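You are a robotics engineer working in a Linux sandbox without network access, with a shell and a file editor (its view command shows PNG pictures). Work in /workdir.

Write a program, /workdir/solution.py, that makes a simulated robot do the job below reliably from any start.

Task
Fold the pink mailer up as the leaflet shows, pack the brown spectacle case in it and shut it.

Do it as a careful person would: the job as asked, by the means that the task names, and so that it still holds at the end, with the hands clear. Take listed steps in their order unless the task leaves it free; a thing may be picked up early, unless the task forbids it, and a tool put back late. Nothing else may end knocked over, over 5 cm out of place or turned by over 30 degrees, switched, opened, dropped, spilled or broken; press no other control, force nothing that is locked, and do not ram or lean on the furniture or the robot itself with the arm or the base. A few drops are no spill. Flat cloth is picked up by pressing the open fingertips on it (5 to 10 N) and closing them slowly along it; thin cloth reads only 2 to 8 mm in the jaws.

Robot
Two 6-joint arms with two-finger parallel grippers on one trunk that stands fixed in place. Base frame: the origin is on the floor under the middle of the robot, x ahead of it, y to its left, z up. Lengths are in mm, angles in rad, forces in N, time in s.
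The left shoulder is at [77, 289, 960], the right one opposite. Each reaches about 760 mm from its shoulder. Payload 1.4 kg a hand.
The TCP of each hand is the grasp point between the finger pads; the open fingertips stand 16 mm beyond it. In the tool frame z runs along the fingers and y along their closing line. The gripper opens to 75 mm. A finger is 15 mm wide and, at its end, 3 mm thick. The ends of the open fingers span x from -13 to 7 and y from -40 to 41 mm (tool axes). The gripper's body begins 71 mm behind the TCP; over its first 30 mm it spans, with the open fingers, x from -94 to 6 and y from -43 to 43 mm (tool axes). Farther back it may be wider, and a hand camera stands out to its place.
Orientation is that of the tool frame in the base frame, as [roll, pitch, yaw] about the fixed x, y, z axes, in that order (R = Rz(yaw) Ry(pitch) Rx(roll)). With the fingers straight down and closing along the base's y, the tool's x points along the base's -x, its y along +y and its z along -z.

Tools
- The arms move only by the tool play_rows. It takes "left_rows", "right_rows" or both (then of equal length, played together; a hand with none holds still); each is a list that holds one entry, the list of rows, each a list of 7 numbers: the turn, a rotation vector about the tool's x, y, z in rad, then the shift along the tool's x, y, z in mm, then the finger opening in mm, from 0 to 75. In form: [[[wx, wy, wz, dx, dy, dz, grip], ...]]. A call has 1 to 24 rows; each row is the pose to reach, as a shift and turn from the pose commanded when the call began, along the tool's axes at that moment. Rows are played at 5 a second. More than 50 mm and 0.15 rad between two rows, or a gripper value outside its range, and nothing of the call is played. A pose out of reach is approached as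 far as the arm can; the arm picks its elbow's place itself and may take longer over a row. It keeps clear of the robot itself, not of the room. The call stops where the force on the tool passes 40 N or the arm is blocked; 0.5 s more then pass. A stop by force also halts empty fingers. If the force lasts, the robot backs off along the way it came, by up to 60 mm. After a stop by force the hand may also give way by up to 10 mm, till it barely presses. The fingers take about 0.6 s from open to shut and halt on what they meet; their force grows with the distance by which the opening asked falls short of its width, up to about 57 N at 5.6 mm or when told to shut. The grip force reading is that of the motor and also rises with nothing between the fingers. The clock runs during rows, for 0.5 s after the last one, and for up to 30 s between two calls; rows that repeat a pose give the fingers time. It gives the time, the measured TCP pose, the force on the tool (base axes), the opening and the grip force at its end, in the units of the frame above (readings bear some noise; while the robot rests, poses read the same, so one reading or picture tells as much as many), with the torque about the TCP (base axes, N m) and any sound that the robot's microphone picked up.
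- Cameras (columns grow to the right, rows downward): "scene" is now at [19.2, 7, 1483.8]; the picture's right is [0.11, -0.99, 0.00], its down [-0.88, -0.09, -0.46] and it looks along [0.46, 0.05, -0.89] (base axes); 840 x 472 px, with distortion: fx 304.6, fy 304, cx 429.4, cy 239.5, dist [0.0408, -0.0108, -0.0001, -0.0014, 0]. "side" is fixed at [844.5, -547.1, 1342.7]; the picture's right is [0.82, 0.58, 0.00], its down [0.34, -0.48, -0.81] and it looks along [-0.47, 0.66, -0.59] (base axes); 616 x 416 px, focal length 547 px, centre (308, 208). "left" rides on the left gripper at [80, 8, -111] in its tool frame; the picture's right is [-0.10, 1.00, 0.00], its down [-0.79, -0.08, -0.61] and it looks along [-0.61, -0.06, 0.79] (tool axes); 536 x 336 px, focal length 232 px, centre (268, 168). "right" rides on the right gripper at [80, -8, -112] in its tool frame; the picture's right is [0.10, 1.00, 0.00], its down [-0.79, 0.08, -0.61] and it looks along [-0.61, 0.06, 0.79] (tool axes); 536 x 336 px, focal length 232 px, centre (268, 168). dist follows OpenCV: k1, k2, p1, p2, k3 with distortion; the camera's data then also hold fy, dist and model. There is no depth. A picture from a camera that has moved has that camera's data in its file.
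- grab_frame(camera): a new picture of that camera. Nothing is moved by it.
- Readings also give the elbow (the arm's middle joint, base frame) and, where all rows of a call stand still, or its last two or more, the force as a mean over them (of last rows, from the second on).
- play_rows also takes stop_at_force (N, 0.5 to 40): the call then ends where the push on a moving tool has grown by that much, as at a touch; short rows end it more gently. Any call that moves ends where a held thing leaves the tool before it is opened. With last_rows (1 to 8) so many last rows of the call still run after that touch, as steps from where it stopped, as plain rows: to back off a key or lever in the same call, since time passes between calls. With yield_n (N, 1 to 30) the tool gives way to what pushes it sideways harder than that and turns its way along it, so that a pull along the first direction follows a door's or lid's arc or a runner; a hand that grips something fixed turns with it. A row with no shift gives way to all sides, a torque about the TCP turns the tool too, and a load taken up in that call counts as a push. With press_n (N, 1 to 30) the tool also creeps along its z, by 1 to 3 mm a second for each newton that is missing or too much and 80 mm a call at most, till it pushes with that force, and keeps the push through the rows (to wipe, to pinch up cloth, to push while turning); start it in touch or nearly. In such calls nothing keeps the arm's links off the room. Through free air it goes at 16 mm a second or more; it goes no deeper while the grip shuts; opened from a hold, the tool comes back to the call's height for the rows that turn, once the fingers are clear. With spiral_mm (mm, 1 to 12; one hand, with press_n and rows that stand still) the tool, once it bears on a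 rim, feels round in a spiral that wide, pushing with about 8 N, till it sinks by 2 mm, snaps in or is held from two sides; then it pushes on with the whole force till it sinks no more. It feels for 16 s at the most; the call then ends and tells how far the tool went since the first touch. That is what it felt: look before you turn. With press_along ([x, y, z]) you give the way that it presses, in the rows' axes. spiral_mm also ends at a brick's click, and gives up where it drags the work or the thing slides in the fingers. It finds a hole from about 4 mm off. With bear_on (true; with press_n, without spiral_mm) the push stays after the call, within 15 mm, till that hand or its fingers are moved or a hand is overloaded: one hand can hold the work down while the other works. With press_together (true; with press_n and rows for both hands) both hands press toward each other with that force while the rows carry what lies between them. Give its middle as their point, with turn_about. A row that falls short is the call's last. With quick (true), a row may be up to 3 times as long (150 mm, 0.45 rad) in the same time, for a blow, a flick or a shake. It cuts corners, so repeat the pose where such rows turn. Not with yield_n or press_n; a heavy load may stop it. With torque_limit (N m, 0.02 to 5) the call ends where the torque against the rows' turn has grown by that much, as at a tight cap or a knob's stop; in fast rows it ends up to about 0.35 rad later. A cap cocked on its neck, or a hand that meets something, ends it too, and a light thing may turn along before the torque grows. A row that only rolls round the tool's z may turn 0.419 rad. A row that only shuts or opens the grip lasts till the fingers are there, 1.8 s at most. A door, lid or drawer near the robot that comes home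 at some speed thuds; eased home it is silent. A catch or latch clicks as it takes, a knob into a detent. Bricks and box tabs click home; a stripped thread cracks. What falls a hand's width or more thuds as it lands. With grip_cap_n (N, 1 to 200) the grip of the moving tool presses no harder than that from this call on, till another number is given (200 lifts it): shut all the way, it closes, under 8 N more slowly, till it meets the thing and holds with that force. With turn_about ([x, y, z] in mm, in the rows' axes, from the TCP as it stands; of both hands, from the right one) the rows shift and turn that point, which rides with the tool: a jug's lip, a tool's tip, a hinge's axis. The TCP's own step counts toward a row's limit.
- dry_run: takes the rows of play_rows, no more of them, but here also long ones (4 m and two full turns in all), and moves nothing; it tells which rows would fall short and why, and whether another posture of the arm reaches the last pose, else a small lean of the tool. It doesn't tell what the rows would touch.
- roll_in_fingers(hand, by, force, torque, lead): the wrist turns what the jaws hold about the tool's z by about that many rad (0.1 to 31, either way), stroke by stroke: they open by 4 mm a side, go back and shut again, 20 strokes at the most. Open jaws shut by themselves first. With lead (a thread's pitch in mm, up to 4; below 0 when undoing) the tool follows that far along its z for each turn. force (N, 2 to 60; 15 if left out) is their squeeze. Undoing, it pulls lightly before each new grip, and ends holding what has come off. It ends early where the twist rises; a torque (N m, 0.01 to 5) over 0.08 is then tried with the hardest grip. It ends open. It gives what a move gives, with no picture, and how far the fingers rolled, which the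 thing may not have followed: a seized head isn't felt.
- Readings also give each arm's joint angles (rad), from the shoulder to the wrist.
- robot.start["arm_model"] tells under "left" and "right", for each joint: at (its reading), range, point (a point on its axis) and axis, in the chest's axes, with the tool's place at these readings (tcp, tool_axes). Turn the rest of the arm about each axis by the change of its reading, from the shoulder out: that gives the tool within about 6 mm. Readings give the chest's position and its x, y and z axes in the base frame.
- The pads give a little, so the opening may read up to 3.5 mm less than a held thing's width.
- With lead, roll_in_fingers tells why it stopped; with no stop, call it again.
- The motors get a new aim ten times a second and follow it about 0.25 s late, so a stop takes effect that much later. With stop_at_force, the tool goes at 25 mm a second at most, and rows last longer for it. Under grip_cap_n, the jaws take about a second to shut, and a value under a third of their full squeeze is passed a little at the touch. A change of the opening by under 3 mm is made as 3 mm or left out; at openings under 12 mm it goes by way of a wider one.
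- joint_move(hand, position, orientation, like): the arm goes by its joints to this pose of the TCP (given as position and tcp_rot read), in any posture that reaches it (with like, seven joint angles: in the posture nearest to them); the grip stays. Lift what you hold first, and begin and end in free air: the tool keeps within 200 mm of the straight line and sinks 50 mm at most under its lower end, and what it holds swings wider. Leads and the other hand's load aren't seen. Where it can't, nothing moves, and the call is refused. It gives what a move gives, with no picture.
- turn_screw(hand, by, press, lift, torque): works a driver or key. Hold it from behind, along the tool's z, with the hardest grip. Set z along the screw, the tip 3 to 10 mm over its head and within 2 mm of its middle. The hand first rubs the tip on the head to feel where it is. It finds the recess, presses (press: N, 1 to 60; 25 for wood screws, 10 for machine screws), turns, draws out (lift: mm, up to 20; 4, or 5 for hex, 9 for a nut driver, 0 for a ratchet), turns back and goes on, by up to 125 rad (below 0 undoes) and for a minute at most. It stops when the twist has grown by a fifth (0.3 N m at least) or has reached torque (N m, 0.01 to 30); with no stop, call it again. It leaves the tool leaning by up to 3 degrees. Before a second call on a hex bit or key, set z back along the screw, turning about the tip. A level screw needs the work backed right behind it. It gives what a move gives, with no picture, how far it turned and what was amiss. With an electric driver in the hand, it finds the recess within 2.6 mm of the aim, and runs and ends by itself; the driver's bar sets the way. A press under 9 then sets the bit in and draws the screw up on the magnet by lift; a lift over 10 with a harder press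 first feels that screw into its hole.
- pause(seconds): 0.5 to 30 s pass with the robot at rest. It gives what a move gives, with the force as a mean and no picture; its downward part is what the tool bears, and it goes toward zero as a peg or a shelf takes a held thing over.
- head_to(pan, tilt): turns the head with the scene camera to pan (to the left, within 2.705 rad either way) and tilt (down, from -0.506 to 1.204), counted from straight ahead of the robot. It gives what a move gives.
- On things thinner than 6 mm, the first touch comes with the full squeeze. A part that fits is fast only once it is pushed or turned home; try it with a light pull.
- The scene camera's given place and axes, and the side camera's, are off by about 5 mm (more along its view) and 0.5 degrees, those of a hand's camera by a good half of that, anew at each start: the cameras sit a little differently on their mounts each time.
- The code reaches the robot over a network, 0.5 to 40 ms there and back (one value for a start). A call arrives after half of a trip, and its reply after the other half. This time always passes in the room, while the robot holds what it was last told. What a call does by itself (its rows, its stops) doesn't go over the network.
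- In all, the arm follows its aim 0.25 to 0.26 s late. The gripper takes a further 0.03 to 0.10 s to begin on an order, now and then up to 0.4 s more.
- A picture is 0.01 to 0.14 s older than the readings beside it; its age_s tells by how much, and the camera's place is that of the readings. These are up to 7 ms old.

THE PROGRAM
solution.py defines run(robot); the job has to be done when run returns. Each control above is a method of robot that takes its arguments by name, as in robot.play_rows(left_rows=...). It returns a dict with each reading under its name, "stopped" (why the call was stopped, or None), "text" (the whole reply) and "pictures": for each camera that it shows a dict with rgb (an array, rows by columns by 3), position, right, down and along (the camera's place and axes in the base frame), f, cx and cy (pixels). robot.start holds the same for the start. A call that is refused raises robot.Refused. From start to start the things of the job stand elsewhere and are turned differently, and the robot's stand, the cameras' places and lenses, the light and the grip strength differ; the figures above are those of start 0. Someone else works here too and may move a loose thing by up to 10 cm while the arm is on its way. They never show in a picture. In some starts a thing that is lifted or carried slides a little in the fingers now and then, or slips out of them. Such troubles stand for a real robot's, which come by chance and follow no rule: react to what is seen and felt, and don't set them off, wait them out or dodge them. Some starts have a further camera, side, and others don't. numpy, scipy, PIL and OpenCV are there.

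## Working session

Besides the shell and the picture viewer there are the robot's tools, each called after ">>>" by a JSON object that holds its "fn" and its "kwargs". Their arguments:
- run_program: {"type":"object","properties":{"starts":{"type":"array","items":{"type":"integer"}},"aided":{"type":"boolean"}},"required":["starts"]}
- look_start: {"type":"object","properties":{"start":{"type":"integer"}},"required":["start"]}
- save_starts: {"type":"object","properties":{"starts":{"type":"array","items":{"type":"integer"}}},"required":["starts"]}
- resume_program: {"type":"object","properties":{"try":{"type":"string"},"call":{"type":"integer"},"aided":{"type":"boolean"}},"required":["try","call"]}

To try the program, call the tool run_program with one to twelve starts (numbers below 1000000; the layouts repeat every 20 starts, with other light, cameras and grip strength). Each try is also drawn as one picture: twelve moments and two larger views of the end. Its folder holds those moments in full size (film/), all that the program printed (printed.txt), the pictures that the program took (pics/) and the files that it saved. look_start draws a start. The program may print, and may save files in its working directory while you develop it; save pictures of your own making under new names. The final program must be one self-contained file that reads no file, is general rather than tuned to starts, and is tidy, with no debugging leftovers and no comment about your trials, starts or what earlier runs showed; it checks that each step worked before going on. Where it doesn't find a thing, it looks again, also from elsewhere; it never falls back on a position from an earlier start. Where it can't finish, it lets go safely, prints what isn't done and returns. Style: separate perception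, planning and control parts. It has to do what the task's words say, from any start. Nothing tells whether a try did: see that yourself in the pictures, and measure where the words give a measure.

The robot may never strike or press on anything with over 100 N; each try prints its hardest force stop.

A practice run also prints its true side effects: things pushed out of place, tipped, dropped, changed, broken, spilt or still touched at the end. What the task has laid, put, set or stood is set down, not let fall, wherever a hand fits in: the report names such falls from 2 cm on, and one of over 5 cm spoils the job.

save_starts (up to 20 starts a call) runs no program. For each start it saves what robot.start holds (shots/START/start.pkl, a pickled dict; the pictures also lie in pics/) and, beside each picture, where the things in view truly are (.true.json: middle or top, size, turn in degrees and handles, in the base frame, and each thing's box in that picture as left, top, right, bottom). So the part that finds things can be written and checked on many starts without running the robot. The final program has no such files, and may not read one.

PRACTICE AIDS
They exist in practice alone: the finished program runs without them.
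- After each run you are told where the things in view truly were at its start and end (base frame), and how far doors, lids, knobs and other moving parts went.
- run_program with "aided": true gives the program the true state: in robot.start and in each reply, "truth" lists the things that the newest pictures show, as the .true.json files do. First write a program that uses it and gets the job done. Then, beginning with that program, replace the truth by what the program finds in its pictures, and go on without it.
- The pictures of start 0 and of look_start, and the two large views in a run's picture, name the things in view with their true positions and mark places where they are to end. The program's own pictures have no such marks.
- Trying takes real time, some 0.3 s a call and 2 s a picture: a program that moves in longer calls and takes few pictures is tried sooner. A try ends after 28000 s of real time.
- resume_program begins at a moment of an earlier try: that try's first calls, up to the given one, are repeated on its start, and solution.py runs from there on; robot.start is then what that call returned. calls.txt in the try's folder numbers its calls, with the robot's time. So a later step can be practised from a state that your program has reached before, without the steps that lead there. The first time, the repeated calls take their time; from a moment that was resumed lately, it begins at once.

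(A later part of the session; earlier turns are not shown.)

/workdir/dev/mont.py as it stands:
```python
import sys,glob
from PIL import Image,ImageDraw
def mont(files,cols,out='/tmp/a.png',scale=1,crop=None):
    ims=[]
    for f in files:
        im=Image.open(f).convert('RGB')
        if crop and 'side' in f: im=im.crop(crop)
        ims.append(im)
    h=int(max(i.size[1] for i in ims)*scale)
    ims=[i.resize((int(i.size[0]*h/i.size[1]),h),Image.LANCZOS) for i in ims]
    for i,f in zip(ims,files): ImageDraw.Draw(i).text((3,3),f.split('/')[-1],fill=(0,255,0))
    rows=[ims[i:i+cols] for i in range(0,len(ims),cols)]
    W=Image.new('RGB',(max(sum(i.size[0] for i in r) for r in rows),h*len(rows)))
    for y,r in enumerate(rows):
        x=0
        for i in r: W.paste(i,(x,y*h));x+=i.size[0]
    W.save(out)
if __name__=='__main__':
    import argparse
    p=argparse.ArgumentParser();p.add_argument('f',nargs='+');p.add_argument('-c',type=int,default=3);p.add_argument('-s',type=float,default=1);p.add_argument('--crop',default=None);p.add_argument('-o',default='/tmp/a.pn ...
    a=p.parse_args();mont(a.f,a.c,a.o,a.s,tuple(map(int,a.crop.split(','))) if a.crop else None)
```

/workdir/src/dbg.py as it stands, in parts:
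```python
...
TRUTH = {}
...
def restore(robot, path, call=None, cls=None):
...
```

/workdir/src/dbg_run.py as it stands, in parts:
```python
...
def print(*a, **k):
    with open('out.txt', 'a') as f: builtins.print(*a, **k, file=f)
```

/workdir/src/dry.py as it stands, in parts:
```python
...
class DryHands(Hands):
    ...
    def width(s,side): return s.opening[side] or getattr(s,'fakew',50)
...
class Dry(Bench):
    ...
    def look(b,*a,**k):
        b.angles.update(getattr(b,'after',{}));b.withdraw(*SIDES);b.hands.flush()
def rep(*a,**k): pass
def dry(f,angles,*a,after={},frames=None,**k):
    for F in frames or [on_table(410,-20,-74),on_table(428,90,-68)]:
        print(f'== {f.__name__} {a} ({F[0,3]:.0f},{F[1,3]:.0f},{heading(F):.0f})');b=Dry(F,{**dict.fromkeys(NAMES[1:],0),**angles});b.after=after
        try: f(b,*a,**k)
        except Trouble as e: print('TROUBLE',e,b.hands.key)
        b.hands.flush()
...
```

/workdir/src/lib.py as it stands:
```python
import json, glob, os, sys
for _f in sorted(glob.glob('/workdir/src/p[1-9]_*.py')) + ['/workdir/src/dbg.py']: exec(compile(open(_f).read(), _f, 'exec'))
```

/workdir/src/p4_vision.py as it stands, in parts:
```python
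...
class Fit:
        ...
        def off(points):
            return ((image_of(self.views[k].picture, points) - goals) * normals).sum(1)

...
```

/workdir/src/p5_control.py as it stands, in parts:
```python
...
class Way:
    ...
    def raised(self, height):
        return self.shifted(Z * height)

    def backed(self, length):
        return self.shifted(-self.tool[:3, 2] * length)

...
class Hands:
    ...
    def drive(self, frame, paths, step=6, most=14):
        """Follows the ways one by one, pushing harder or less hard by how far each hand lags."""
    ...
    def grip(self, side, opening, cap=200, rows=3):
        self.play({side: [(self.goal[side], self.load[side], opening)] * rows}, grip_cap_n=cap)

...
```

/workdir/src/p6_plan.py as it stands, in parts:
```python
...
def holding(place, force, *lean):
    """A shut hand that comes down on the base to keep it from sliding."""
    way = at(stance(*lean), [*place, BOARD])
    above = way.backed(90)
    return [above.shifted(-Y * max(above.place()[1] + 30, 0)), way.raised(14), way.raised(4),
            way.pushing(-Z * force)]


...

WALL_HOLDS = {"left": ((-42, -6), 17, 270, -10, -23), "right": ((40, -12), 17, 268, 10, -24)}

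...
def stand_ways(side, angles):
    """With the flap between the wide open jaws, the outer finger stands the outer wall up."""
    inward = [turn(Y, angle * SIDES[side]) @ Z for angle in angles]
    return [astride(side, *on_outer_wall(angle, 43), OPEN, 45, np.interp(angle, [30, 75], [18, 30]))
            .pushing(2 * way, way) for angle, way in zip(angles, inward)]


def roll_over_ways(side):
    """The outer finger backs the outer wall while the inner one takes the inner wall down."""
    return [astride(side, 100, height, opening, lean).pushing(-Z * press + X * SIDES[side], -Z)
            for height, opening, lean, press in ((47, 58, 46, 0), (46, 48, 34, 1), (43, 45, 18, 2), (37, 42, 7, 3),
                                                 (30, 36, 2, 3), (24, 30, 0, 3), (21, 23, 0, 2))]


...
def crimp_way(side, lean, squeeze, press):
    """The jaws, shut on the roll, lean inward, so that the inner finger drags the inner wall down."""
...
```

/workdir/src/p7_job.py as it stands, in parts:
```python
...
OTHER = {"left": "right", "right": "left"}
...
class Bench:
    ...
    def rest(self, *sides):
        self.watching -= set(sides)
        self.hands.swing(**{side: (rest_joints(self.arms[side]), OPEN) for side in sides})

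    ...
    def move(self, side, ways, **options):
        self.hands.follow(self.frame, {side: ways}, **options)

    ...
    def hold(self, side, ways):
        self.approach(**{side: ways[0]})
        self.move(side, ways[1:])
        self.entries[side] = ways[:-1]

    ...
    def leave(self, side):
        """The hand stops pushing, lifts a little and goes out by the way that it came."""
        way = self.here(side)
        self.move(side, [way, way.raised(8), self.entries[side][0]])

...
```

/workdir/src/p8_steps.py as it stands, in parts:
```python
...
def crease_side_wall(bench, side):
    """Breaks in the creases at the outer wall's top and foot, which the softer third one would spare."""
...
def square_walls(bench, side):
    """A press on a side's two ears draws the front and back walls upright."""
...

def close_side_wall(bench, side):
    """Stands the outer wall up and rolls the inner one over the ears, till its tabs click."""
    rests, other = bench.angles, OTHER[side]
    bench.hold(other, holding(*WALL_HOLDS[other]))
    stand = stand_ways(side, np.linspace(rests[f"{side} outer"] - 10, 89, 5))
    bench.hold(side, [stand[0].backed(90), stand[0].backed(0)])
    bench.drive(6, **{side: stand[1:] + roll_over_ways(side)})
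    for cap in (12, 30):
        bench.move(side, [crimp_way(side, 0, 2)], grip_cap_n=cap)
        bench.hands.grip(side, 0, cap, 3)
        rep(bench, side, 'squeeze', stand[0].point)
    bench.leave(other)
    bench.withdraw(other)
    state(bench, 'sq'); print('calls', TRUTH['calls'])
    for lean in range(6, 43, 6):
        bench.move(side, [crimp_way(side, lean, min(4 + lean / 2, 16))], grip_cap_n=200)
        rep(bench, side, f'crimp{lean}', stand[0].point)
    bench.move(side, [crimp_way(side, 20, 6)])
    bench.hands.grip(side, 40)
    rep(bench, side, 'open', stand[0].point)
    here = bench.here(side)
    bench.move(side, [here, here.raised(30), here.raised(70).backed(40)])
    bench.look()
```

```bash
cd /workdir/src; cat chk.py dry.py x_a.py mk ../last; cat ../runs/066_start0/out.txt; ls ../runs/066_start0 ../runs/066_start0/pics | head -60
```

```text
exec(open('/workdir/src/lib.py').read())
from scipy.spatial import ConvexHull
ST0=pickle.load(open('/workdir/shots/0/start.pkl','rb'))
def box_(x,y,z): return np.array([(a,b,c) for a in x for b in y for c in z],float)
def dense(V,step=14):
    H=ConvexHull(V);P=[V]
    for a,b in {tuple(sorted((s[i],s[(i+1)%3]))) for s in H.simplices for i in range(3)}:
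        n=int(np.linalg.norm(V[a]-V[b])/step)
        if n:P.append(V[a]+(V[b]-V[a])*((np.arange(n)+1)/(n+1))[:,None])
    return np.vstack(P),np.unique(H.equations.round(4),axis=0)
_c={}
def parts(side,op):
    k=(side,round(op/4))
    if k not in _c:
        y=8*SIDES[side]
        _c[k]=[dense(V) for V in(finger_corners(1,op),finger_corners(-1,op),PALM.astype(float),box_((-82,-5),(-32,32),(-90,-190)),box_((55,100),(y-22,y+22),(-84,-135)),box_((-5,55),(-20,20),(-95,-130)))]
    return _c[k]
_lk,_X=pickle.load(open('/workdir/dev/spheres.pkl','rb'));_m=(_X[:,3]>13);_lk,_X=_lk[_m],_X[_m]
def spheres(ch):
    T,P,A=ch;z=T[:3,2]
    def fr(o,x,y): x=unit(x);y=unit(y-x*(y@x));return pose(np.c_[x,y,np.cross(x,y)],o)
    Fs=np.array([T,fr(P[5],A[4],np.cross(z,A[4])),fr(P[3],A[4],A[3]),fr(P[3],P[3]-P[2],A[3])])
    C=np.einsum('kij,kj->ki',Fs[_lk,:3,:3],_X[:,:3])+Fs[_lk,:3,3]
    return np.vstack([C,P[3],P[4],P[5],(P[4]+P[5])/2]),np.r_[_X[:,3],38,34,34,34]
def sdist(side,op,T,pts,skip=None):
    L=apply(inverse(T),pts)
    return np.min([(L@E[:,:3].T+E[:,3]).max(1) for k,(_,E) in enumerate(parts(side,op)) if k!=skip],0)
_g=np.stack(np.meshgrid(np.arange(-210,211,7.),np.arange(-110,265,7.),[0.],indexing='ij'),-1).reshape(-1,3);_l=panel_at(_g)
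PP=np.vstack([_g[_l>=0],EDGE_POINT]);PL=np.r_[_l[_l>=0],EDGE_PANEL]
def check(F,ways,angles,q0=None,ignore=()):
    """ways {side: Way in box frame} -> dict of clearances"""
    out={};geo={};q={}
    pts=place_points(panel_poses(angles),PL,PP)
    for s,w in ways.items():
        arm=ARMS[s];q[s],miss=arm.solve(F@w.tool,(q0 or Q0)[s]);ch=arm.chain(q[s]);op=w.opening or 0
        out[s[0]+'lim']=np.degrees(min((q[s]-arm.limits[0]).min(),(arm.limits[1]-q[s]).min(),2.95-q[s][2],q[s][2]-.35)) if miss<1 else -miss
        P=apply(F@w.tool,np.vstack([p for p,_ in parts(s,op)]));C,R=spheres(ch);geo[s]=(P,C,R,op,F@w.tool)
        beam=lambda p:np.linalg.norm(np.maximum(np.c_[p[:,0]-185,p[:,2]-845],0),axis=1)+np.minimum(np.maximum(p[:,0]-185,p[:,2]-845),0)
        out[s[0]+'beam']=min(beam(P).min(),(beam(C)-R).min())
        leaf=lambda p:np.maximum((545+max(F[1,3]+20,0)*1.05+.5*(p[:,2]-740)-p@INWARD)*.9,p[:,2]-1060)
        out[s[0]+'leaf']=min(leaf(P).min(),(leaf(C)-R).min())
        loc=apply(inverse(F@w.tool),P);out[s[0]+'tab']=min(P[loc[:,2]<-10,2].min(),(C[:,2]-R).min())-740
        d=np.minimum(sdist(s,op,w.tool,pts,(0 if w.point[1]>0 else 1) if getattr(w,'skip',0) else None),(np.linalg.norm(apply(F,pts)[:,None]-C,axis=2)-R).min(1))-1.4
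        for i,n in enumerate(NAMES):
            if n not in ignore and n!='base' and abs(pts[PL==i,2]).max()>4 and d[PL==i].min()<8: out[s[0]+':'+n]=d[PL==i].min()
    if len(geo)==2:
        a,b=geo['left'],geo['right']
        out['arms']=min(sdist('left',a[3],a[4],b[0]).min(),sdist('right',b[3],b[4],a[0]).min(),(sdist('left',a[3],a[4],b[1])-b[2]).min(),(sdist('right',b[3],b[4],a[1])-a[2]).min(),(np.linalg.norm(a[1][:,None]-b[1],axis=2)-a[2][:,None]-b[2]).min())
    return out,q
ARMS={s:Arm(ST0,s) for s in SIDES};Q0={s:ARMS[s].home for s in SIDES}
def report(name,frames,steps,ignore=()):
    """steps: list of (ways, angles)"""
    print('==',name)
    for F in frames:
        worst={};q=None
        for k,(ways,angles) in enumerate(steps):
            o,qq=check(F,ways,angles,q,ignore);q={**Q0,**(q or {}),**qq}
            for key,v in o.items():
                if key not in worst or v<worst[key][0]: worst[key]=(v,k)
        print(f'  ({F[0,3]:.0f},{F[1,3]:.0f},{heading(F):.0f})',' '.join(f'{key}={v:.0f}@{k}' for key,(v,k) in worst.items() if v<25))
from scipy.optimize import minimize
FR=[on_table(410,-25,-70),on_table(425,85,-70)]
def margin(frames,steps,ignore,cap=22):
    v=[]
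    for F in frames:
        q=None
        for ways,angles in steps:
            o,qq=check(F,ways,angles,q,ignore);q={**Q0,**(q or {}),**qq}
            v+=[x*(2.5 if ':' in k else 2 if 'tab' in k else 1) for k,x in o.items() if not any(k.endswith(i) for i in ignore)]
    v=np.minimum(np.array(v),cap+20);return -6*np.log(np.exp(-np.maximum(v,-60)/6).sum())
def optimise(name,build,x0,scale,ignore=(),frames=None,n=120,pen=lambda x:0):
    frames=frames or FR;x=np.array(x0,float);sc=np.array(scale,float);rng=np.random.default_rng(0)
    f=lambda x:margin(frames,build(x),ignore)-pen(x);best=f(x);s=1.
    for k in range(n):
        y=x+sc*s*rng.normal(size=len(x))*(rng.random(len(x))<.5);v=f(y)
        if v>best:x,best,s=y,v,min(s*1.3,1.5)
        else:s=max(s*.95,.25)
    report(f'{name} {x.round(0).astype(int).tolist()} {best:.0f}',frames,build(x),ignore);return x
exec(open('/workdir/src/chk.py').read())
import inspect
def checkq(F,q,ops,angles):
    out={};geo={};pts=place_points(panel_poses(angles),PL,PP)
    for s in q:
        arm=ARMS[s];ch=arm.chain(q[s]);op=ops[s];T=ch[0]
        out[s[0]+'lim']=np.degrees(min((q[s]-arm.limits[0]).min(),(arm.limits[1]-q[s]).min(),2.95-q[s][2],q[s][2]-.35))
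        P=apply(T,np.vstack([p for p,_ in parts(s,op)]));C,R=spheres(ch);geo[s]=(P,C,R,op,T)
        beam=lambda p:np.linalg.norm(np.maximum(np.c_[p[:,0]-185,p[:,2]-845],0),axis=1)+np.minimum(np.maximum(p[:,0]-185,p[:,2]-845),0)
        out[s[0]+'beam']=min(beam(P).min(),(beam(C)-R).min())
        leaf=lambda p:np.maximum((545+max(F[1,3]+20,0)*1.05+.5*(p[:,2]-740)-p@INWARD)*.9,p[:,2]-1060)
        out[s[0]+'leaf']=min(leaf(P).min(),(leaf(C)-R).min())
        loc=apply(inverse(T),P);out[s[0]+'tab']=min(P[loc[:,2]<-10,2].min(),(C[:,2]-R).min())-740
        d=np.minimum(sdist(s,op,inverse(F)@T,pts),(np.linalg.norm(apply(F,pts)[:,None]-C,axis=2)-R).min(1))-1.4
        for i,n in enumerate(NAMES):
            if abs(pts[PL==i,2]).max()>4: out[s[0]+':'+SHORT[n]]=d[PL==i].min()
    a,b=geo['left'],geo['right']
    out['arms']=min(sdist('left',a[3],a[4],b[0]).min(),sdist('right',b[3],b[4],a[0]).min(),(sdist('left',a[3],a[4],b[1])-b[2]).min(),(sdist('right',b[3],b[4],a[1])-a[2]).min(),(np.linalg.norm(a[1][:,None]-b[1],axis=2)-a[2][:,None]-b[2]).min())
    return out
class DryHands(Hands):
    def joints(s,side): return s.goal[side] if hasattr(s,'goal') else s.arms[side].home
    def width(s,side): return s.opening[side] or getattr(s,'fakew',50)
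    def on_step(s,*a): pass
    def play(s,paths,**o):
        fr=[f for f in inspect.stack(0) if 'p8_' in f.filename or 'p9_' in f.filename];key=(fr[0].function,fr[0].lineno) if fr else ('?',0)
        if key!=s.key: s.flush();s.key=key
        n=max(map(len,paths.values()))
        for k in range(n):
            for side,p in paths.items(): s.goal[side],s.load[side],s.opening[side]=p[max((k+1)*len(p)//n-1,0)]
            s.n+=1
            if k%2 and k<n-1: continue
            A={**s.b.angles,**(fr[0].frame.f_locals.get('rests',{}) if fr else {})}
            for kk,v in checkq(s.b.frame,s.goal,s.opening,A).items():
                if kk[0] in [x[0] for x in paths] or kk=='arms':
                    if kk not in s.worst or v<s.worst[kk][0]: s.worst[kk]=(v,s.n)
    def flush(s):
        t=' '.join(f'{k}={v:.0f}@{n}' for k,(v,n) in s.worst.items() if v<(8 if ':' in k else 12 if 'tab' in k or 'lim' in k else 20))
        if t: print(f'  {s.key[0]}:{s.key[1]} n{s.n}',t)
        s.worst={};s.n=0
class Dry(Bench):
    def __init__(b,F,angles):
        b.hands=h=DryHands(type('R',(),dict(start=ST0)));h.b=b;h.key=None;h.worst={};h.n=0;b.arms=h.arms;b.frame=F;b.angles=dict(angles);b.watching=set(SIDES);b.entries={}
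        t=apply(F,[0,20,20])
        for s in SIDES: h.goal[s]=lookout_joints(b.arms[s],t,heading(F)+LOOKOUTS[s])
    def look(b,*a,**k):
        b.angles.update(getattr(b,'after',{}));b.withdraw(*SIDES);b.hands.flush()
def rep(*a,**k): pass
def dry(f,angles,*a,after={},frames=None,**k):
    for F in frames or [on_table(410,-20,-74),on_table(428,90,-68)]:
        print(f'== {f.__name__} {a} ({F[0,3]:.0f},{F[1,3]:.0f},{heading(F):.0f})');b=Dry(F,{**dict.fromkeys(NAMES[1:],0),**angles});b.after=after
        try: f(b,*a,**k)
        except Trouble as e: print('TROUBLE',e,b.hands.key)
        b.hands.flush()
def zs(b): pass
def run(robot):
    b = Aided(robot); b.survey()
    try:
        work = work_frame(b.table); print('work', work[:2, 3])
        slide_case(b, apply(work, [314, 104, 0]))
    except Trouble as e: print('TROUBLE', e)
    try:
        slide_blank(b, work)
        for k in range(4):
            if b.angles.get('front', 0) < 15: lift_flap(b, 'left', (-40, -56.5), -Y, 51.5, 180, 20, 42)
        for side, s in SIDES.items():
            for k in range(3):
                if b.angles.get(side + ' inner', 0) < 14: lift_flap(b, side, (-149.5 * s, 0), -X * s, 57, 270, 15, 48)
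        TRUTH['verbose'] = 1
        scoop_back_wall(b)
        raise_back_wall(b)
        raise_front_wall(b)
    except Trouble as e: print('TROUBLE', e)
#!/bin/sh
cd /workdir/src; cat p[1-9]_*.py dbg.py dbg_run.py "$@" > ../solution.py; python3 -m py_compile ../solution.py
#!/bin/sh
d=$(ls -d /workdir/runs/* | tail -1); echo $d; cat $d/out.txt; tail -5 $d/printed.txt 2>/dev/null
crimp0  r t717 tip [100. -13.  53.] err [0. 4. 1.] rot 1 f [1. 2. 4.] w8/57N box [ 0.  1. -2.] LI=17 LFE=75 RI=121 RFE=90 LBE=67 RT=59 RO=90 front=87 RBE=90 back=82
crimp4  r t718 tip [100. -13.  56.] err [0. 4. 4.] rot 1 f [ 2. -1.  8.] w9/57N box [ 0.  0. -3.] LI=17 LFE=75 RI=117 RFE=90 LBE=67 RT=62 RO=90 front=87 RBE=90 back=82
crimp8  r t719 tip [100. -14.  55.] err [1. 3. 3.] rot 1 f [ 1. -0.  9.] w10/57N box [ 0.  0. -3.] LI=17 LFE=75 RI=112 RFE=90 LBE=67 RT=68 RO=90 front=87 RBE=90 back=82
crimp12 r t720 tip [100. -15.  55.] err [1. 3. 3.] rot 1 f [ 1.  0. 11.] w12/57N box [ 0.  0. -3.] LI=17 LFE=75 RI=108 RFE=90 LBE=67 RT=73 RO=90 front=87 RBE=90 back=82
crimp16 r t721 tip [100. -15.  55.] err [1. 2. 3.] rot 1 f [ 2.  1. 14.] w14/57N box [ 0.  0. -3.] LI=17 LFE=75 RI=102 RFE=90 LBE=67 RT=78 RO=90 front=87 RBE=90 back=83
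  !! t722 ['heard: click, click']
crimp20 r t722 tip [100. -15.  55.] err [0. 3. 3.] rot 1 f [ 3. -1. 15.] w16/57N box [ 0.  0. -3.] LI=17 LFE=75 RI=100 RFE=90 LBE=67 RT=80 RO=90 front=87 RBE=90 back=83
STATE clk clock 721.7
calls 462
cap57   r t724 tip [ 99. -14.  57.] err [-0.  3.  5.] rot 1 f [ 3. -1. 15.] w18/58N box [ 0.  0. -3.] LI=17 LFE=75 RI=97 RFE=90 LBE=67 RT=83 RO=91 front=87 RBE=90 back=84
cap38   r t726 tip [ 98. -13.  57.] err [-1.  4.  5.] rot 1 f [ 2. -2. 10.] w19/37N box [ 0.  0. -3.] LI=17 LFE=75 RI=97 RFE=90 LBE=67 RT=83 RO=90 front=87 RBE=90 back=84
cap22   r t728 tip [ 97. -13.  57.] err [-2.  4.  5.] rot 1 f [ 1. -1.  5.] w19/24N box [ 0.  0. -3.] LI=17 LFE=75 RI=97 RFE=90 LBE=67 RT=83 RO=90 front=87 RBE=90 back=84
cap10   r t730 tip [ 97. -13.  57.] err [-2.  5.  5.] rot 2 f [ 0. -0.  5.] w19/13N box [ 0. -1. -3.] LI=17 LFE=75 RI=97 RFE=90 LBE=67 RT=83 RO=90 front=87 RBE=90 back=84
open    r t732 tip [ 98. -15.  56.] err [-2.  2.  4.] rot 1 f [0. 0. 0.] w33/0N box [ 0. -1. -3.] LI=17 LFE=75 RI=97 RFE=90 LBE=67 RT=82 RO=90 front=88 RBE=90 back=87
  !! t734 ['right hand out of reach, approached as far as the arm can: row 7 (row 7: the arm would meet the other arm; short by 10.0 mm and 0.0 rad)']
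TROUBLE a hand fell short of its place
../runs/066_start0:
calls.txt
clk.pkl
film
film.png
out.txt
pics
printed.txt
solution.py

../runs/066_start0/pics:
514_side.json
514_side.png
516_side.json
516_side.png
518_side.json
518_side.png
520_side.json
520_side.png
522_side.json
522_side.png
524_side.json
524_side.png
527_side.json
527_side.png
530_side.json
530_side.png
533_side.json
533_side.png
536_side.json
536_side.png
539_side.json
539_side.png
```

```bash
cd /workdir/src; python3 - <<'E'
s=open('p8_steps.py').read()
i=s.index('def close_side_wall')
s=s[:i]+'''def crimp_side_wall(bench, side):
    """The shut jaws lean inward till the tabs click, then ease off. Returns whether they did."""
    for lean in range(0, 37, 4):
        bench.move(side, [crimp_way(side, lean, 57, min(4 + lean / 2, 12))], grip_cap_n=200)
        clicked = "click" in bench.hands.reading["text"]
        if clicked:
            break
    rep(bench, side, f'crimp{lean}')
    for cap in (57, 38, 22, 10):
        bench.move(side, [crimp_way(side, lean + 5, cap, cap / 5)], grip_cap_n=cap)
        bench.hands.grip(side, 0, cap, 2)
    way = crimp_way(side, lean + 5, 0, 0)
    way.opening = bench.hands.width(side) + 14
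    bench.move(side, [way], grip_cap_n=200)
    bench.hands.grip(side, way.opening, rows=2)
    bench.move(side, [way.backed(25), way.backed(45), way.backed(45).raised(50)])
    return clicked


def close_side_wall(bench, side):
    """Stands the outer wall up and rolls the inner one over the ears, till its tabs click."""
    rests, other = bench.angles, OTHER[side]
    bench.hold(other, holding(*WALL_HOLDS[other]))
    stand = stand_ways(side, np.linspace(rests[f"{side} outer"] - 10, 89, 5))
    bench.hold(side, [stand[0].backed(90), stand[0].backed(0)])
    bench.drive(6, **{side: stand[1:] + roll_over_ways(side)})
    for cap in (12, 30):
        bench.move(side, [crimp_way(side, 0, cap, 2)], grip_cap_n=cap)
        bench.hands.grip(side, 0, cap, 3)
        rep(bench, side, 'squeeze', stand[0].point)
    bench.leave(other)
    bench.rest(other)
    crimp_side_wall(bench, side)
    bench.look()
'''
open('p8_steps.py','w').write(s)
E
cat > x_b.py <<'E'
def run(robot):
    b = bench = restore(robot, '/workdir/runs/057_start0/s13.pkl')
    TRUTH['verbose'] = 0
    try:
        square_walls(b, 'left'); b.look()
        close_side_wall(b, 'right')
        crease_side_wall(b, 'left')
        close_side_wall(b, 'left')
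    except Trouble as e: print('TROUBLE', e)
E
cat > /tmp/g1.py <<'E'
exec(open('/workdir/src/dry.py').read())
A=dict(front=88,back=85,**{'left front ear':75,'left back ear':70,'right front ear':88,'right back ear':88,'left inner':17,'right outer':90,'right top':83,'right inner':97})
class R(dict): pass
DryHands.reading=None
def f(b):
    b.hands.reading=dict(b.hands.reading,text='')
    crease_side_wall(b,'left')
def g(b):
    b.hands.reading=dict(b.hands.reading,text='click')
    close_side_wall(b,'left')
dry(f,A)
dry(g,{**A,'left outer':30,'left top':42,'left inner':12})
E
python3 /tmp/g1.py; ./mk x_b.py
```

```text
== f () (410,-20,-74)
  crease_side_wall:179 n41 llim=6@1 rlim=8@15 r:RO=2@41 r:RT=1@41 r:RI=2@41 r:RFE=4@41
  crease_side_wall:182 n19 lbeam=16@19 l:LI=-5@6 l:LFE=5@17 l:LBE=5@17
  crease_side_wall:183 n5 lbeam=16@1
  crease_side_wall:186 n28 lbeam=17@1 l:front=7@8 l:lid=8@8 l:LI=4@8 l:LFE=-1@8 l:LBE=5@8
  crease_side_wall:188 n3 l:LBE=6@1
  crease_side_wall:191 n9 lbeam=19@3 l:LBE=6@1
  crease_side_wall:192 n13 r:RO=2@1 r:RT=1@1 r:RI=2@1 r:RFE=4@1
  crease_side_wall:193 n16 llim=6@16 rlim=3@16
== f () (428,90,-68)
  crease_side_wall:179 n33 llim=8@1 r:RO=2@33 r:RT=1@33 r:RI=2@33 r:RFE=4@33
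  crease_side_wall:181 n16 lbeam=19@16
  crease_side_wall:182 n18 lbeam=19@18 l:LI=-5@5 l:LFE=5@16 l:LBE=5@16
  crease_side_wall:183 n5 lbeam=19@1
  crease_side_wall:186 n28 l:front=7@8 l:lid=8@8 l:LI=4@8 l:LFE=-1@8 l:LBE=5@8
  crease_side_wall:188 n3 l:LBE=6@1
  crease_side_wall:191 n9 l:LBE=6@1
  crease_side_wall:192 n13 r:RO=2@1 r:RT=1@1 r:RI=2@1 r:RFE=4@1
  crease_side_wall:193 n15 llim=8@15 rlim=11@15
== g () (410,-20,-74)
  close_side_wall:227 n41 llim=6@1 rlim=8@15 r:RO=2@41 r:RT=1@41 r:RI=2@41 r:RFE=4@41
  close_side_wall:229 n22 l:LO=5@21 l:LT=5@21 l:LI=7@22
  close_side_wall:230 n26 l:LO=-1@3 l:LT=-4@3 l:LI=-12@14 l:LFE=-6@26 l:LBE=2@26
  close_side_wall:232 n1 l:LI=7@1 l:LFE=-2@1 l:LBE=7@1
  close_side_wall:233 n3 l:LI=7@1 l:LFE=-2@1 l:LBE=7@1
  close_side_wall:232 n1 l:LI=7@1 l:LFE=-2@1 l:LBE=7@1
  close_side_wall:233 n3 l:LI=7@1 l:LFE=-2@1 l:LBE=7@1
  close_side_wall:235 n13 r:RO=2@1 r:RT=1@1 r:RI=2@1 r:RFE=4@1
  close_side_wall:236 n13 rlim=10@13
  crimp_side_wall:208 n1 l:LI=7@1 l:LFE=-2@1 l:LBE=7@1
  crimp_side_wall:214 n2 l:LFE=-2@1 l:LBE=7@1
  crimp_side_wall:215 n2 l:LFE=-2@1 l:LBE=8@1
  crimp_side_wall:214 n1 l:LFE=-2@1 l:LBE=8@1
  crimp_side_wall:215 n2 l:LFE=-2@1 l:LBE=8@1
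  crimp_side_wall:214 n1 l:LFE=-2@1 l:LBE=8@1
  crimp_side_wall:215 n2 l:LFE=-2@1 l:LBE=8@1
  crimp_side_wall:214 n1 l:LFE=-2@1 l:LBE=8@1
  crimp_side_wall:215 n2 l:LFE=-2@1 l:LBE=8@1
  crimp_side_wall:218 n3 l:LO=1@3 l:LT=7@3 l:LI=-1@3 l:LFE=-4@1 l:LBE=-0@1
  crimp_side_wall:219 n2 l:LO=1@1 l:LT=7@1 l:LI=-1@1
  crimp_side_wall:220 n10 l:LO=4@1 l:LI=1@1
  close_side_wall:238 n11 llim=6@11 rlim=3@11
== g () (428,90,-68)
  close_side_wall:227 n33 llim=8@1 r:RO=2@33 r:RT=1@33 r:RI=2@33 r:RFE=4@33
  close_side_wall:229 n21 l:LO=5@20 l:LT=5@20 l:LI=7@21
  close_side_wall:230 n26 l:LO=-1@3 l:LT=-4@3 l:LI=-12@14 l:LFE=-6@26 l:LBE=2@26
  close_side_wall:232 n1 l:LI=7@1 l:LFE=-2@1 l:LBE=7@1
  close_side_wall:233 n3 l:LI=7@1 l:LFE=-2@1 l:LBE=7@1
  close_side_wall:232 n1 l:LI=7@1 l:LFE=-2@1 l:LBE=7@1
  close_side_wall:233 n3 l:LI=7@1 l:LFE=-2@1 l:LBE=7@1
  close_side_wall:235 n13 r:RO=2@1 r:RT=1@1 r:RI=2@1 r:RFE=4@1
  close_side_wall:236 n16 rlim=10@16
  crimp_side_wall:208 n1 l:LI=7@1 l:LFE=-2@1 l:LBE=7@1
  crimp_side_wall:214 n2 l:LFE=-2@1 l:LBE=7@1
  crimp_side_wall:215 n2 l:LFE=-2@1 l:LBE=8@1
  crimp_side_wall:214 n1 l:LFE=-2@1 l:LBE=8@1
  crimp_side_wall:215 n2 l:LFE=-2@1 l:LBE=8@1
  crimp_side_wall:214 n1 l:LFE=-2@1 l:LBE=8@1
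  crimp_side_wall:215 n2 l:LFE=-2@1 l:LBE=8@1
  crimp_side_wall:214 n1 l:LFE=-2@1 l:LBE=8@1
  crimp_side_wall:215 n2 l:LFE=-2@1 l:LBE=8@1
  crimp_side_wall:218 n3 l:LO=1@3 l:LT=7@3 l:LI=-1@3 l:LFE=-4@1 l:LBE=-0@1
  crimp_side_wall:219 n2 l:LO=1@1 l:LT=7@1 l:LI=-1@1
  crimp_side_wall:220 n10 l:LO=4@1 l:LI=1@1
  close_side_wall:238 n13 llim=8@13 rlim=10@1
```

```bash
cd /workdir/src; sed -i 's/"right": ((40, -12), 17, 268, 10, -24)/"right": ((32, -12), 17, 268, 8, -24)/' p6_plan.py; python3 /tmp/g1.py | grep -E "==|r:|arms"; ./mk x_b.py
```

```text
== f () (410,-20,-74)
  crease_side_wall:179 n41 llim=6@1 rlim=8@15 r:RT=4@41 r:RI=4@41
  crease_side_wall:186 n28 lbeam=17@1 l:front=7@8 l:lid=8@8 l:LI=4@8 l:LFE=-1@8 l:LBE=5@8 arms=16@21
  crease_side_wall:192 n13 r:RT=4@1 r:RI=4@1
== f () (428,90,-68)
  crease_side_wall:179 n34 llim=8@1 r:RT=4@34 r:RI=4@34
  crease_side_wall:186 n28 l:front=7@8 l:lid=8@8 l:LI=4@8 l:LFE=-1@8 l:LBE=5@8 arms=12@21
  crease_side_wall:192 n13 r:RT=4@1 r:RI=4@1
== g () (410,-20,-74)
  close_side_wall:227 n41 llim=6@1 rlim=8@15 r:RT=4@41 r:RI=4@41
  close_side_wall:230 n26 l:LO=-1@3 l:LT=-4@3 l:LI=-12@14 l:LFE=-6@26 l:LBE=2@26 arms=15@25
  close_side_wall:235 n13 r:RT=4@1 r:RI=4@1
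== g () (428,90,-68)
  close_side_wall:227 n34 llim=8@1 r:RT=4@34 r:RI=4@34
  close_side_wall:230 n26 l:LO=-1@3 l:LT=-4@3 l:LI=-12@14 l:LFE=-6@26 l:LBE=2@26 arms=11@25
  close_side_wall:232 n1 l:LI=7@1 l:LFE=-2@1 l:LBE=7@1 arms=20@1
  close_side_wall:233 n3 l:LI=7@1 l:LFE=-2@1 l:LBE=7@1 arms=20@1
  close_side_wall:232 n1 l:LI=7@1 l:LFE=-2@1 l:LBE=7@1 arms=20@1
  close_side_wall:233 n3 l:LI=7@1 l:LFE=-2@1 l:LBE=7@1 arms=20@1
  close_side_wall:235 n13 r:RT=4@1 r:RI=4@1 arms=20@1
```

>>> {"fn": "resume_program", "kwargs": {"try": "057_start0", "call": 416, "aided": true}}

```text
start 0: the program ran to its end; ended at 848 s after 140 calls; force stops 0; side effects: none; picture: runs/067_start0/film.png
truly, at the start (base frame, mm): pink mailer middle [401.0, 27.0, 741.0], turned -80.0 degrees; brown spectacle case middle [606.0, -123.0, 756.0], turned -175.0 degrees; pink mailer inside top [405.0, 28.0, 743.0], turned -80.0 degrees; pink mailer left front ear middle [301.0, 131.0, 741.0], turned to -0.0 degrees (shut 90.0, open 0.0); pink mailer left outer wall middle [380.0, 149.0, 741.0], turned to -0.0 degrees (shut 90.0, open 0.0); pink mailer front wall middle [321.0, 13.0, 741.0], turned to 0.0 degrees (shut 90.0, open 0.0); pink mailer left wall top middle [375.0, 178.0, 741.0], turned to 0.0 degrees (shut 90.0, open 0.0); pink mailer left inner wall middle [370.0, 206.0, 741.0], turned to 0.0 degrees (shut 90.0, open 0.0); pink mailer right front ear middle [342.0, -105.0, 741.0], turned to -0.0 degrees (shut 90.0, open 0.0); pink mailer left back ear middle [460.0, 159.0, 741.0], turned to 0.0 degrees (shut 90.0, open 0.0); pink mailer right wall top middle [428.0, -123.0, 741.0], turned to 0.0 degrees (shut 90.0, open 0.0); pink mailer right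 outer wall middle [423.0, -95.0, 741.0], turned to -0.0 degrees (shut 90.0, open 0.0); pink mailer back wall middle [482.0, 41.0, 741.0], turned to -0.0 degrees (shut 90.0, open 0.0); pink mailer right inner wall middle [433.0, -151.0, 741.0], turned to 0.0 degrees (shut 90.0, open 0.0); pink mailer left lid wing middle [544.0, 159.0, 741.0], turned to 0.0 degrees (shut 90.0, open 0.0); pink mailer right back ear middle [501.0, -77.0, 741.0], turned to 0.0 degrees (shut 90.0, open 0.0)
truly, at the end (base frame, mm): pink mailer middle [411.0, -34.0, 741.0], turned -77.0 degrees; brown spectacle case middle [620.0, -301.0, 756.0], turned 173.0 degrees; pink mailer inside top [415.0, -33.0, 743.0], turned -77.0 degrees; pink mailer left lid wing middle [444.0, 82.0, 849.0], turned to -0.4 degrees (shut 90.0, open 0.0); pink mailer right lid wing middle [493.0, -123.0, 849.0], turned to 0.0 degrees (shut 90.0, open 0.0); pink mailer right wall top middle [433.0, -126.0, 793.0], turned to 81.1 degrees (shut 90.0, open 0.0); pink mailer tuck flap middle [471.0, -20.0, 924.0], turned to -0.0 degrees (shut 90.0, open 0.0); pink mailer left wall top middle [389.0, 59.0, 793.0], turned to 88.4 degrees (shut 90.0, open 0.0); pink mailer right outer wall middle [433.0, -130.0, 767.0], turned to 89.5 degrees (shut 90.0, open 0.0); pink mailer right inner wall middle [432.0, -123.0, 769.0], turned to 98.0 degrees (shut 90.0, open 0.0); pink mailer left outer wall middle [388.0, 62.0, 767.0], turned to 89.4 degrees (shut 90.0, open 0.0); pink mailer left inner wall middle [389.0, 55.0, 768.0], turned to 90.8 degrees (shut 90.0, open 0.0); pink mailer lid middle [468.0, -20.0, 847.0], turned to -0.8 degrees (shut 90.0, open 0.0); pink mailer front wall middle [355.0, -47.0, 767.0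], turned to 89.0 degrees (shut 90.0, open 0.0); pink mailer back wall middle [466.0, -21.0, 767.0], turned to 88.9 degrees (shut 90.0, open 0.0); leaflet middle [679.0, 277.0, 873.0], turned -44.0 degrees
truly, parts that move: pink mailer left front ear turns from 90 (shut) to 0 (open) degrees: -0 at the start, -0 to 90 on the way, 89.5 at the end; pink mailer left outer wall turns from 90 (shut) to 0 (open) degrees: -0 at the start, -0 to 90.5 on the way, 89.4 at the end; pink mailer front wall turns from 90 (shut) to 0 (open) degrees: 0 at the start, 0 to 92.3 on the way, 89 at the end; pink mailer left wall top turns from 90 (shut) to 0 (open) degrees: 0 at the start, -0.5 to 98.5 on the way, 88.4 at the end; pink mailer left inner wall turns from 90 (shut) to 0 (open) degrees: 0 at the start, 0 to 108.5 on the way, 90.8 at the end; pink mailer right front ear turns from 90 (shut) to 0 (open) degrees: -0 at the start, -0 to 90.1 on the way, 89.5 at the end; pink mailer left back ear turns from 90 (shut) to 0 (open) degrees: 0 at the start, 0 to 90 on the way, 89.5 at the end; pink mailer right wall top turns from 90 (shut) to 0 (open) degrees: 0 at the start, 0 to 82.6 on the way, 81.1 at the end
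```

```bash
/workdir/last
```

```text
/workdir/runs/067_start0
pin     l t671 tip [-108.   -3.   36.] err [-13.  -2.  -7.] rot 4 f [-6. -1. 25.] w21/0N box [ 0. -1.  2.] LI=17 LFE=81 RI=12 RFE=88 LBE=74 RT=42 RO=27 front=92 RBE=80 back=84
LOOK14 call 427 t678 at 412,-16,-75 moved [ 0. -0. -1.] vs [ 0.  0. -3.] 0.80 LI=17 LFE=80 RI=12 RFE=83 LBE=74 RT=42 RO=27 front=88 RBE=80 back=77
  !! t703 ['stopped in row 2 (right hand): the held thing left the tool; the commanded pose is now the measured one']
  !! t705 ['stopped in row 1 (right hand): the held thing left the tool; the commanded pose is now the measured one']
squeeze r t709 tip [128.   4.  27.] err [-5.  4.  5.] rot 1 f [-0. -0.  3.] w19/7N box [-0. -1.  4.] LI=17 LFE=80 RI=108 RFE=89 LBE=74 RT=48 RO=89 front=87 RBE=89 back=79
squeeze r t711 tip [130.   4.  27.] err [-3.  4.  5.] rot 1 f [ 0. -3.  5.] w12/22N box [-0. -1.  4.] LI=17 LFE=80 RI=119 RFE=90 LBE=74 RT=51 RO=90 front=87 RBE=90 back=80
  !! t725 ['heard: click, click']
crimp20 r t725 tip [98.  3. 27.] err [-2.  3.  7.] rot 1 f [ 1. -4. 15.] w15/57N box [ 1. -1.  4.] LI=17 LFE=80 RI=100 RFE=90 LBE=74 RT=80 RO=90 front=87 RBE=90 back=83
LOOK15 call 478 t742 at 415,-13,-74 moved [ 1. -2.  4.] vs [ 0.  0. -0.] 0.77 LI=17 LFE=80 RI=98 RFE=90 LBE=74 RT=81 RO=90 front=87 RBE=90 back=87
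clamp   l t768 tip [-145.   -4.   21.] err [-6. -4. -6.] rot 2 f [-3.  0.  3.] w3/49N box [-1.  7.  1.] LI=26 LT=20 LFE=80 LO=20 RI=98 RFE=90 LBE=75 RT=81 RO=90 front=88 RBE=90 back=87
crease  l t770 tip [-147.   -2.   21.] err [-2. -2. -2.] rot 1 f [ 0. -1.  1.] w3/49N box [-1.  7.  1.] LI=26 LT=33 LFE=80 LO=19 RI=98 RFE=90 LBE=75 RT=81 RO=90 front=88 RBE=90 back=88
crease  l t770 tip [-147.   -3.   13.] err [-0. -3. -3.] rot 1 f [-1. -1.  1.] w3/49N box [-1.  7.  1.] LI=26 LT=56 LFE=80 LO=8 RI=98 RFE=90 LBE=75 RT=81 RO=90 front=88 RBE=90 back=88
crease  l t772 tip [-147.   -3.    7.] err [ 2. -3. -1.] rot 1 f [-2. -1.  6.] w3/48N box [-1.  7.  1.] LI=25 LT=75 LFE=80 RI=98 RFE=90 LBE=75 RT=81 RO=90 front=88 RBE=90 back=88
crease  l t773 tip [-146.   -3.    6.] err [ 3. -3.  3.] rot 1 f [-3. -1.  9.] w3/48N box [-1.  7.  1.] LI=24 LT=84 LFE=80 RI=98 RFE=90 LBE=75 RT=81 RO=90 front=88 RBE=90 back=88
crease  l t774 tip [-145.   -2.   14.] err [ 2. -2. -0.] rot 1 f [ 2.  2. -1.] w2/48N box [-1.  7.  1.] LI=19 LT=78 LFE=80 LO=7 RI=98 RFE=90 LBE=75 RT=81 RO=90 front=88 RBE=90 back=88
crease  l t775 tip [-141.   -2.   28.] err [-0. -2. -2.] rot 1 f [ 1.  1. -3.] w2/47N box [-1.  7.  1.] LI=15 LT=64 LFE=80 LO=23 RI=98 RFE=90 LBE=75 RT=81 RO=90 front=88 RBE=90 back=87
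crease  l t776 tip [-132.   -2.   41.] err [-1. -2. -0.] rot 1 f [-2. -1. -2.] w2/46N box [-1.  7.  1.] LI=12 LT=50 LFE=83 LO=41 RI=98 RFE=90 LBE=82 RT=81 RO=90 front=88 RBE=90 back=87
crease  l t778 tip [-126.   -2.   46.] err [-4. -2. -1.] rot 1 f [-3. -0.  1.] w2/46N box [-1.  7.  1.] LI=10 LT=44 LFE=85 LO=49 RI=98 RFE=90 LBE=84 RT=81 RO=90 front=88 RBE=90 back=87
crease  l t779 tip [-135.   -2.   38.] err [-3. -2. -2.] rot 1 f [ 1.  2. -2.] w2/46N box [-1.  7.  1.] LI=10 LT=47 LFE=85 LO=38 RI=98 RFE=90 LBE=82 RT=81 RO=90 front=88 RBE=90 back=87
crease  l t780 tip [-142.   -2.   28.] err [-1. -2. -1.] rot 1 f [ 1.  1. -1.] w2/46N box [-1.  7.  1.] LI=10 LT=46 LFE=85 LO=26 RI=98 RFE=90 LBE=81 RT=81 RO=90 front=88 RBE=90 back=87
open    l t782 tip [-142.   -2.   28.] err [-1. -2. -1.] rot 1 f [-0.  1.  0.] w30/0N box [-1.  7.  1.] LI=16 LT=42 LFE=85 LO=21 RI=98 RFE=90 LBE=81 RT=81 RO=90 front=88 RBE=90 back=87
LOOK16 call 512 t791 at 417,-20,-74 moved [-0.  8. -0.] vs [ 1.  1. -1.] 0.69 LI=16 LT=42 LFE=85 LO=21 RI=98 RFE=90 LBE=81 RT=81 RO=90 front=88 RBE=90 back=87
squeeze l t821 tip [-130.    1.   25.] err [3. 1. 3.] rot 1 f [-1. -1.  5.] w19/9N box [-1. -0.  2.] LI=61 LT=98 LFE=89 LO=89 RI=98 RFE=90 LBE=89 RT=81 RO=90 front=88 RBE=90 back=88
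squeeze l t823 tip [-129.    1.   25.] err [3. 1. 3.] rot 1 f [-2. -2.  6.] w19/27N box [-1. -0.  2.] LI=66 LT=93 LFE=90 LO=90 RI=98 RFE=90 LBE=90 RT=81 RO=90 front=88 RBE=90 back=88
  !! t833 ['heard: click, click']
crimp8  l t833 tip [-98.   1.  25.] err [-1.  1.  3.] rot 1 f [ 2.  1. 11.] w11/57N box [-1.  2.  5.] LI=100 LT=81 LFE=90 LO=90 RI=98 RFE=90 LBE=90 RT=81 RO=90 front=88 RBE=90 back=88
LOOK17 call 556 t848 at 423,-21,-75 moved [-0.  3.  6.] vs [ 1. -0.  0.] 0.64 LI=91 LT=88 LFE=90 LO=89 RI=98 RFE=90 LBE=90 RT=81 RO=90 front=89 RBE=90 back=89
```

```bash
cd /workdir; ls runs/067_start0/pics | tail -12; python3 dev/mont.py $(ls runs/067_start0/pics/*.png | tail -4) -c 2 -s 1.2
```

```text
596_side.json
596_side.png
603_side.json
603_side.png
616_left.json
616_left.png
617_right.json
617_right.png
618_scene.json
618_scene.png
619_side.json
619_side.png
```

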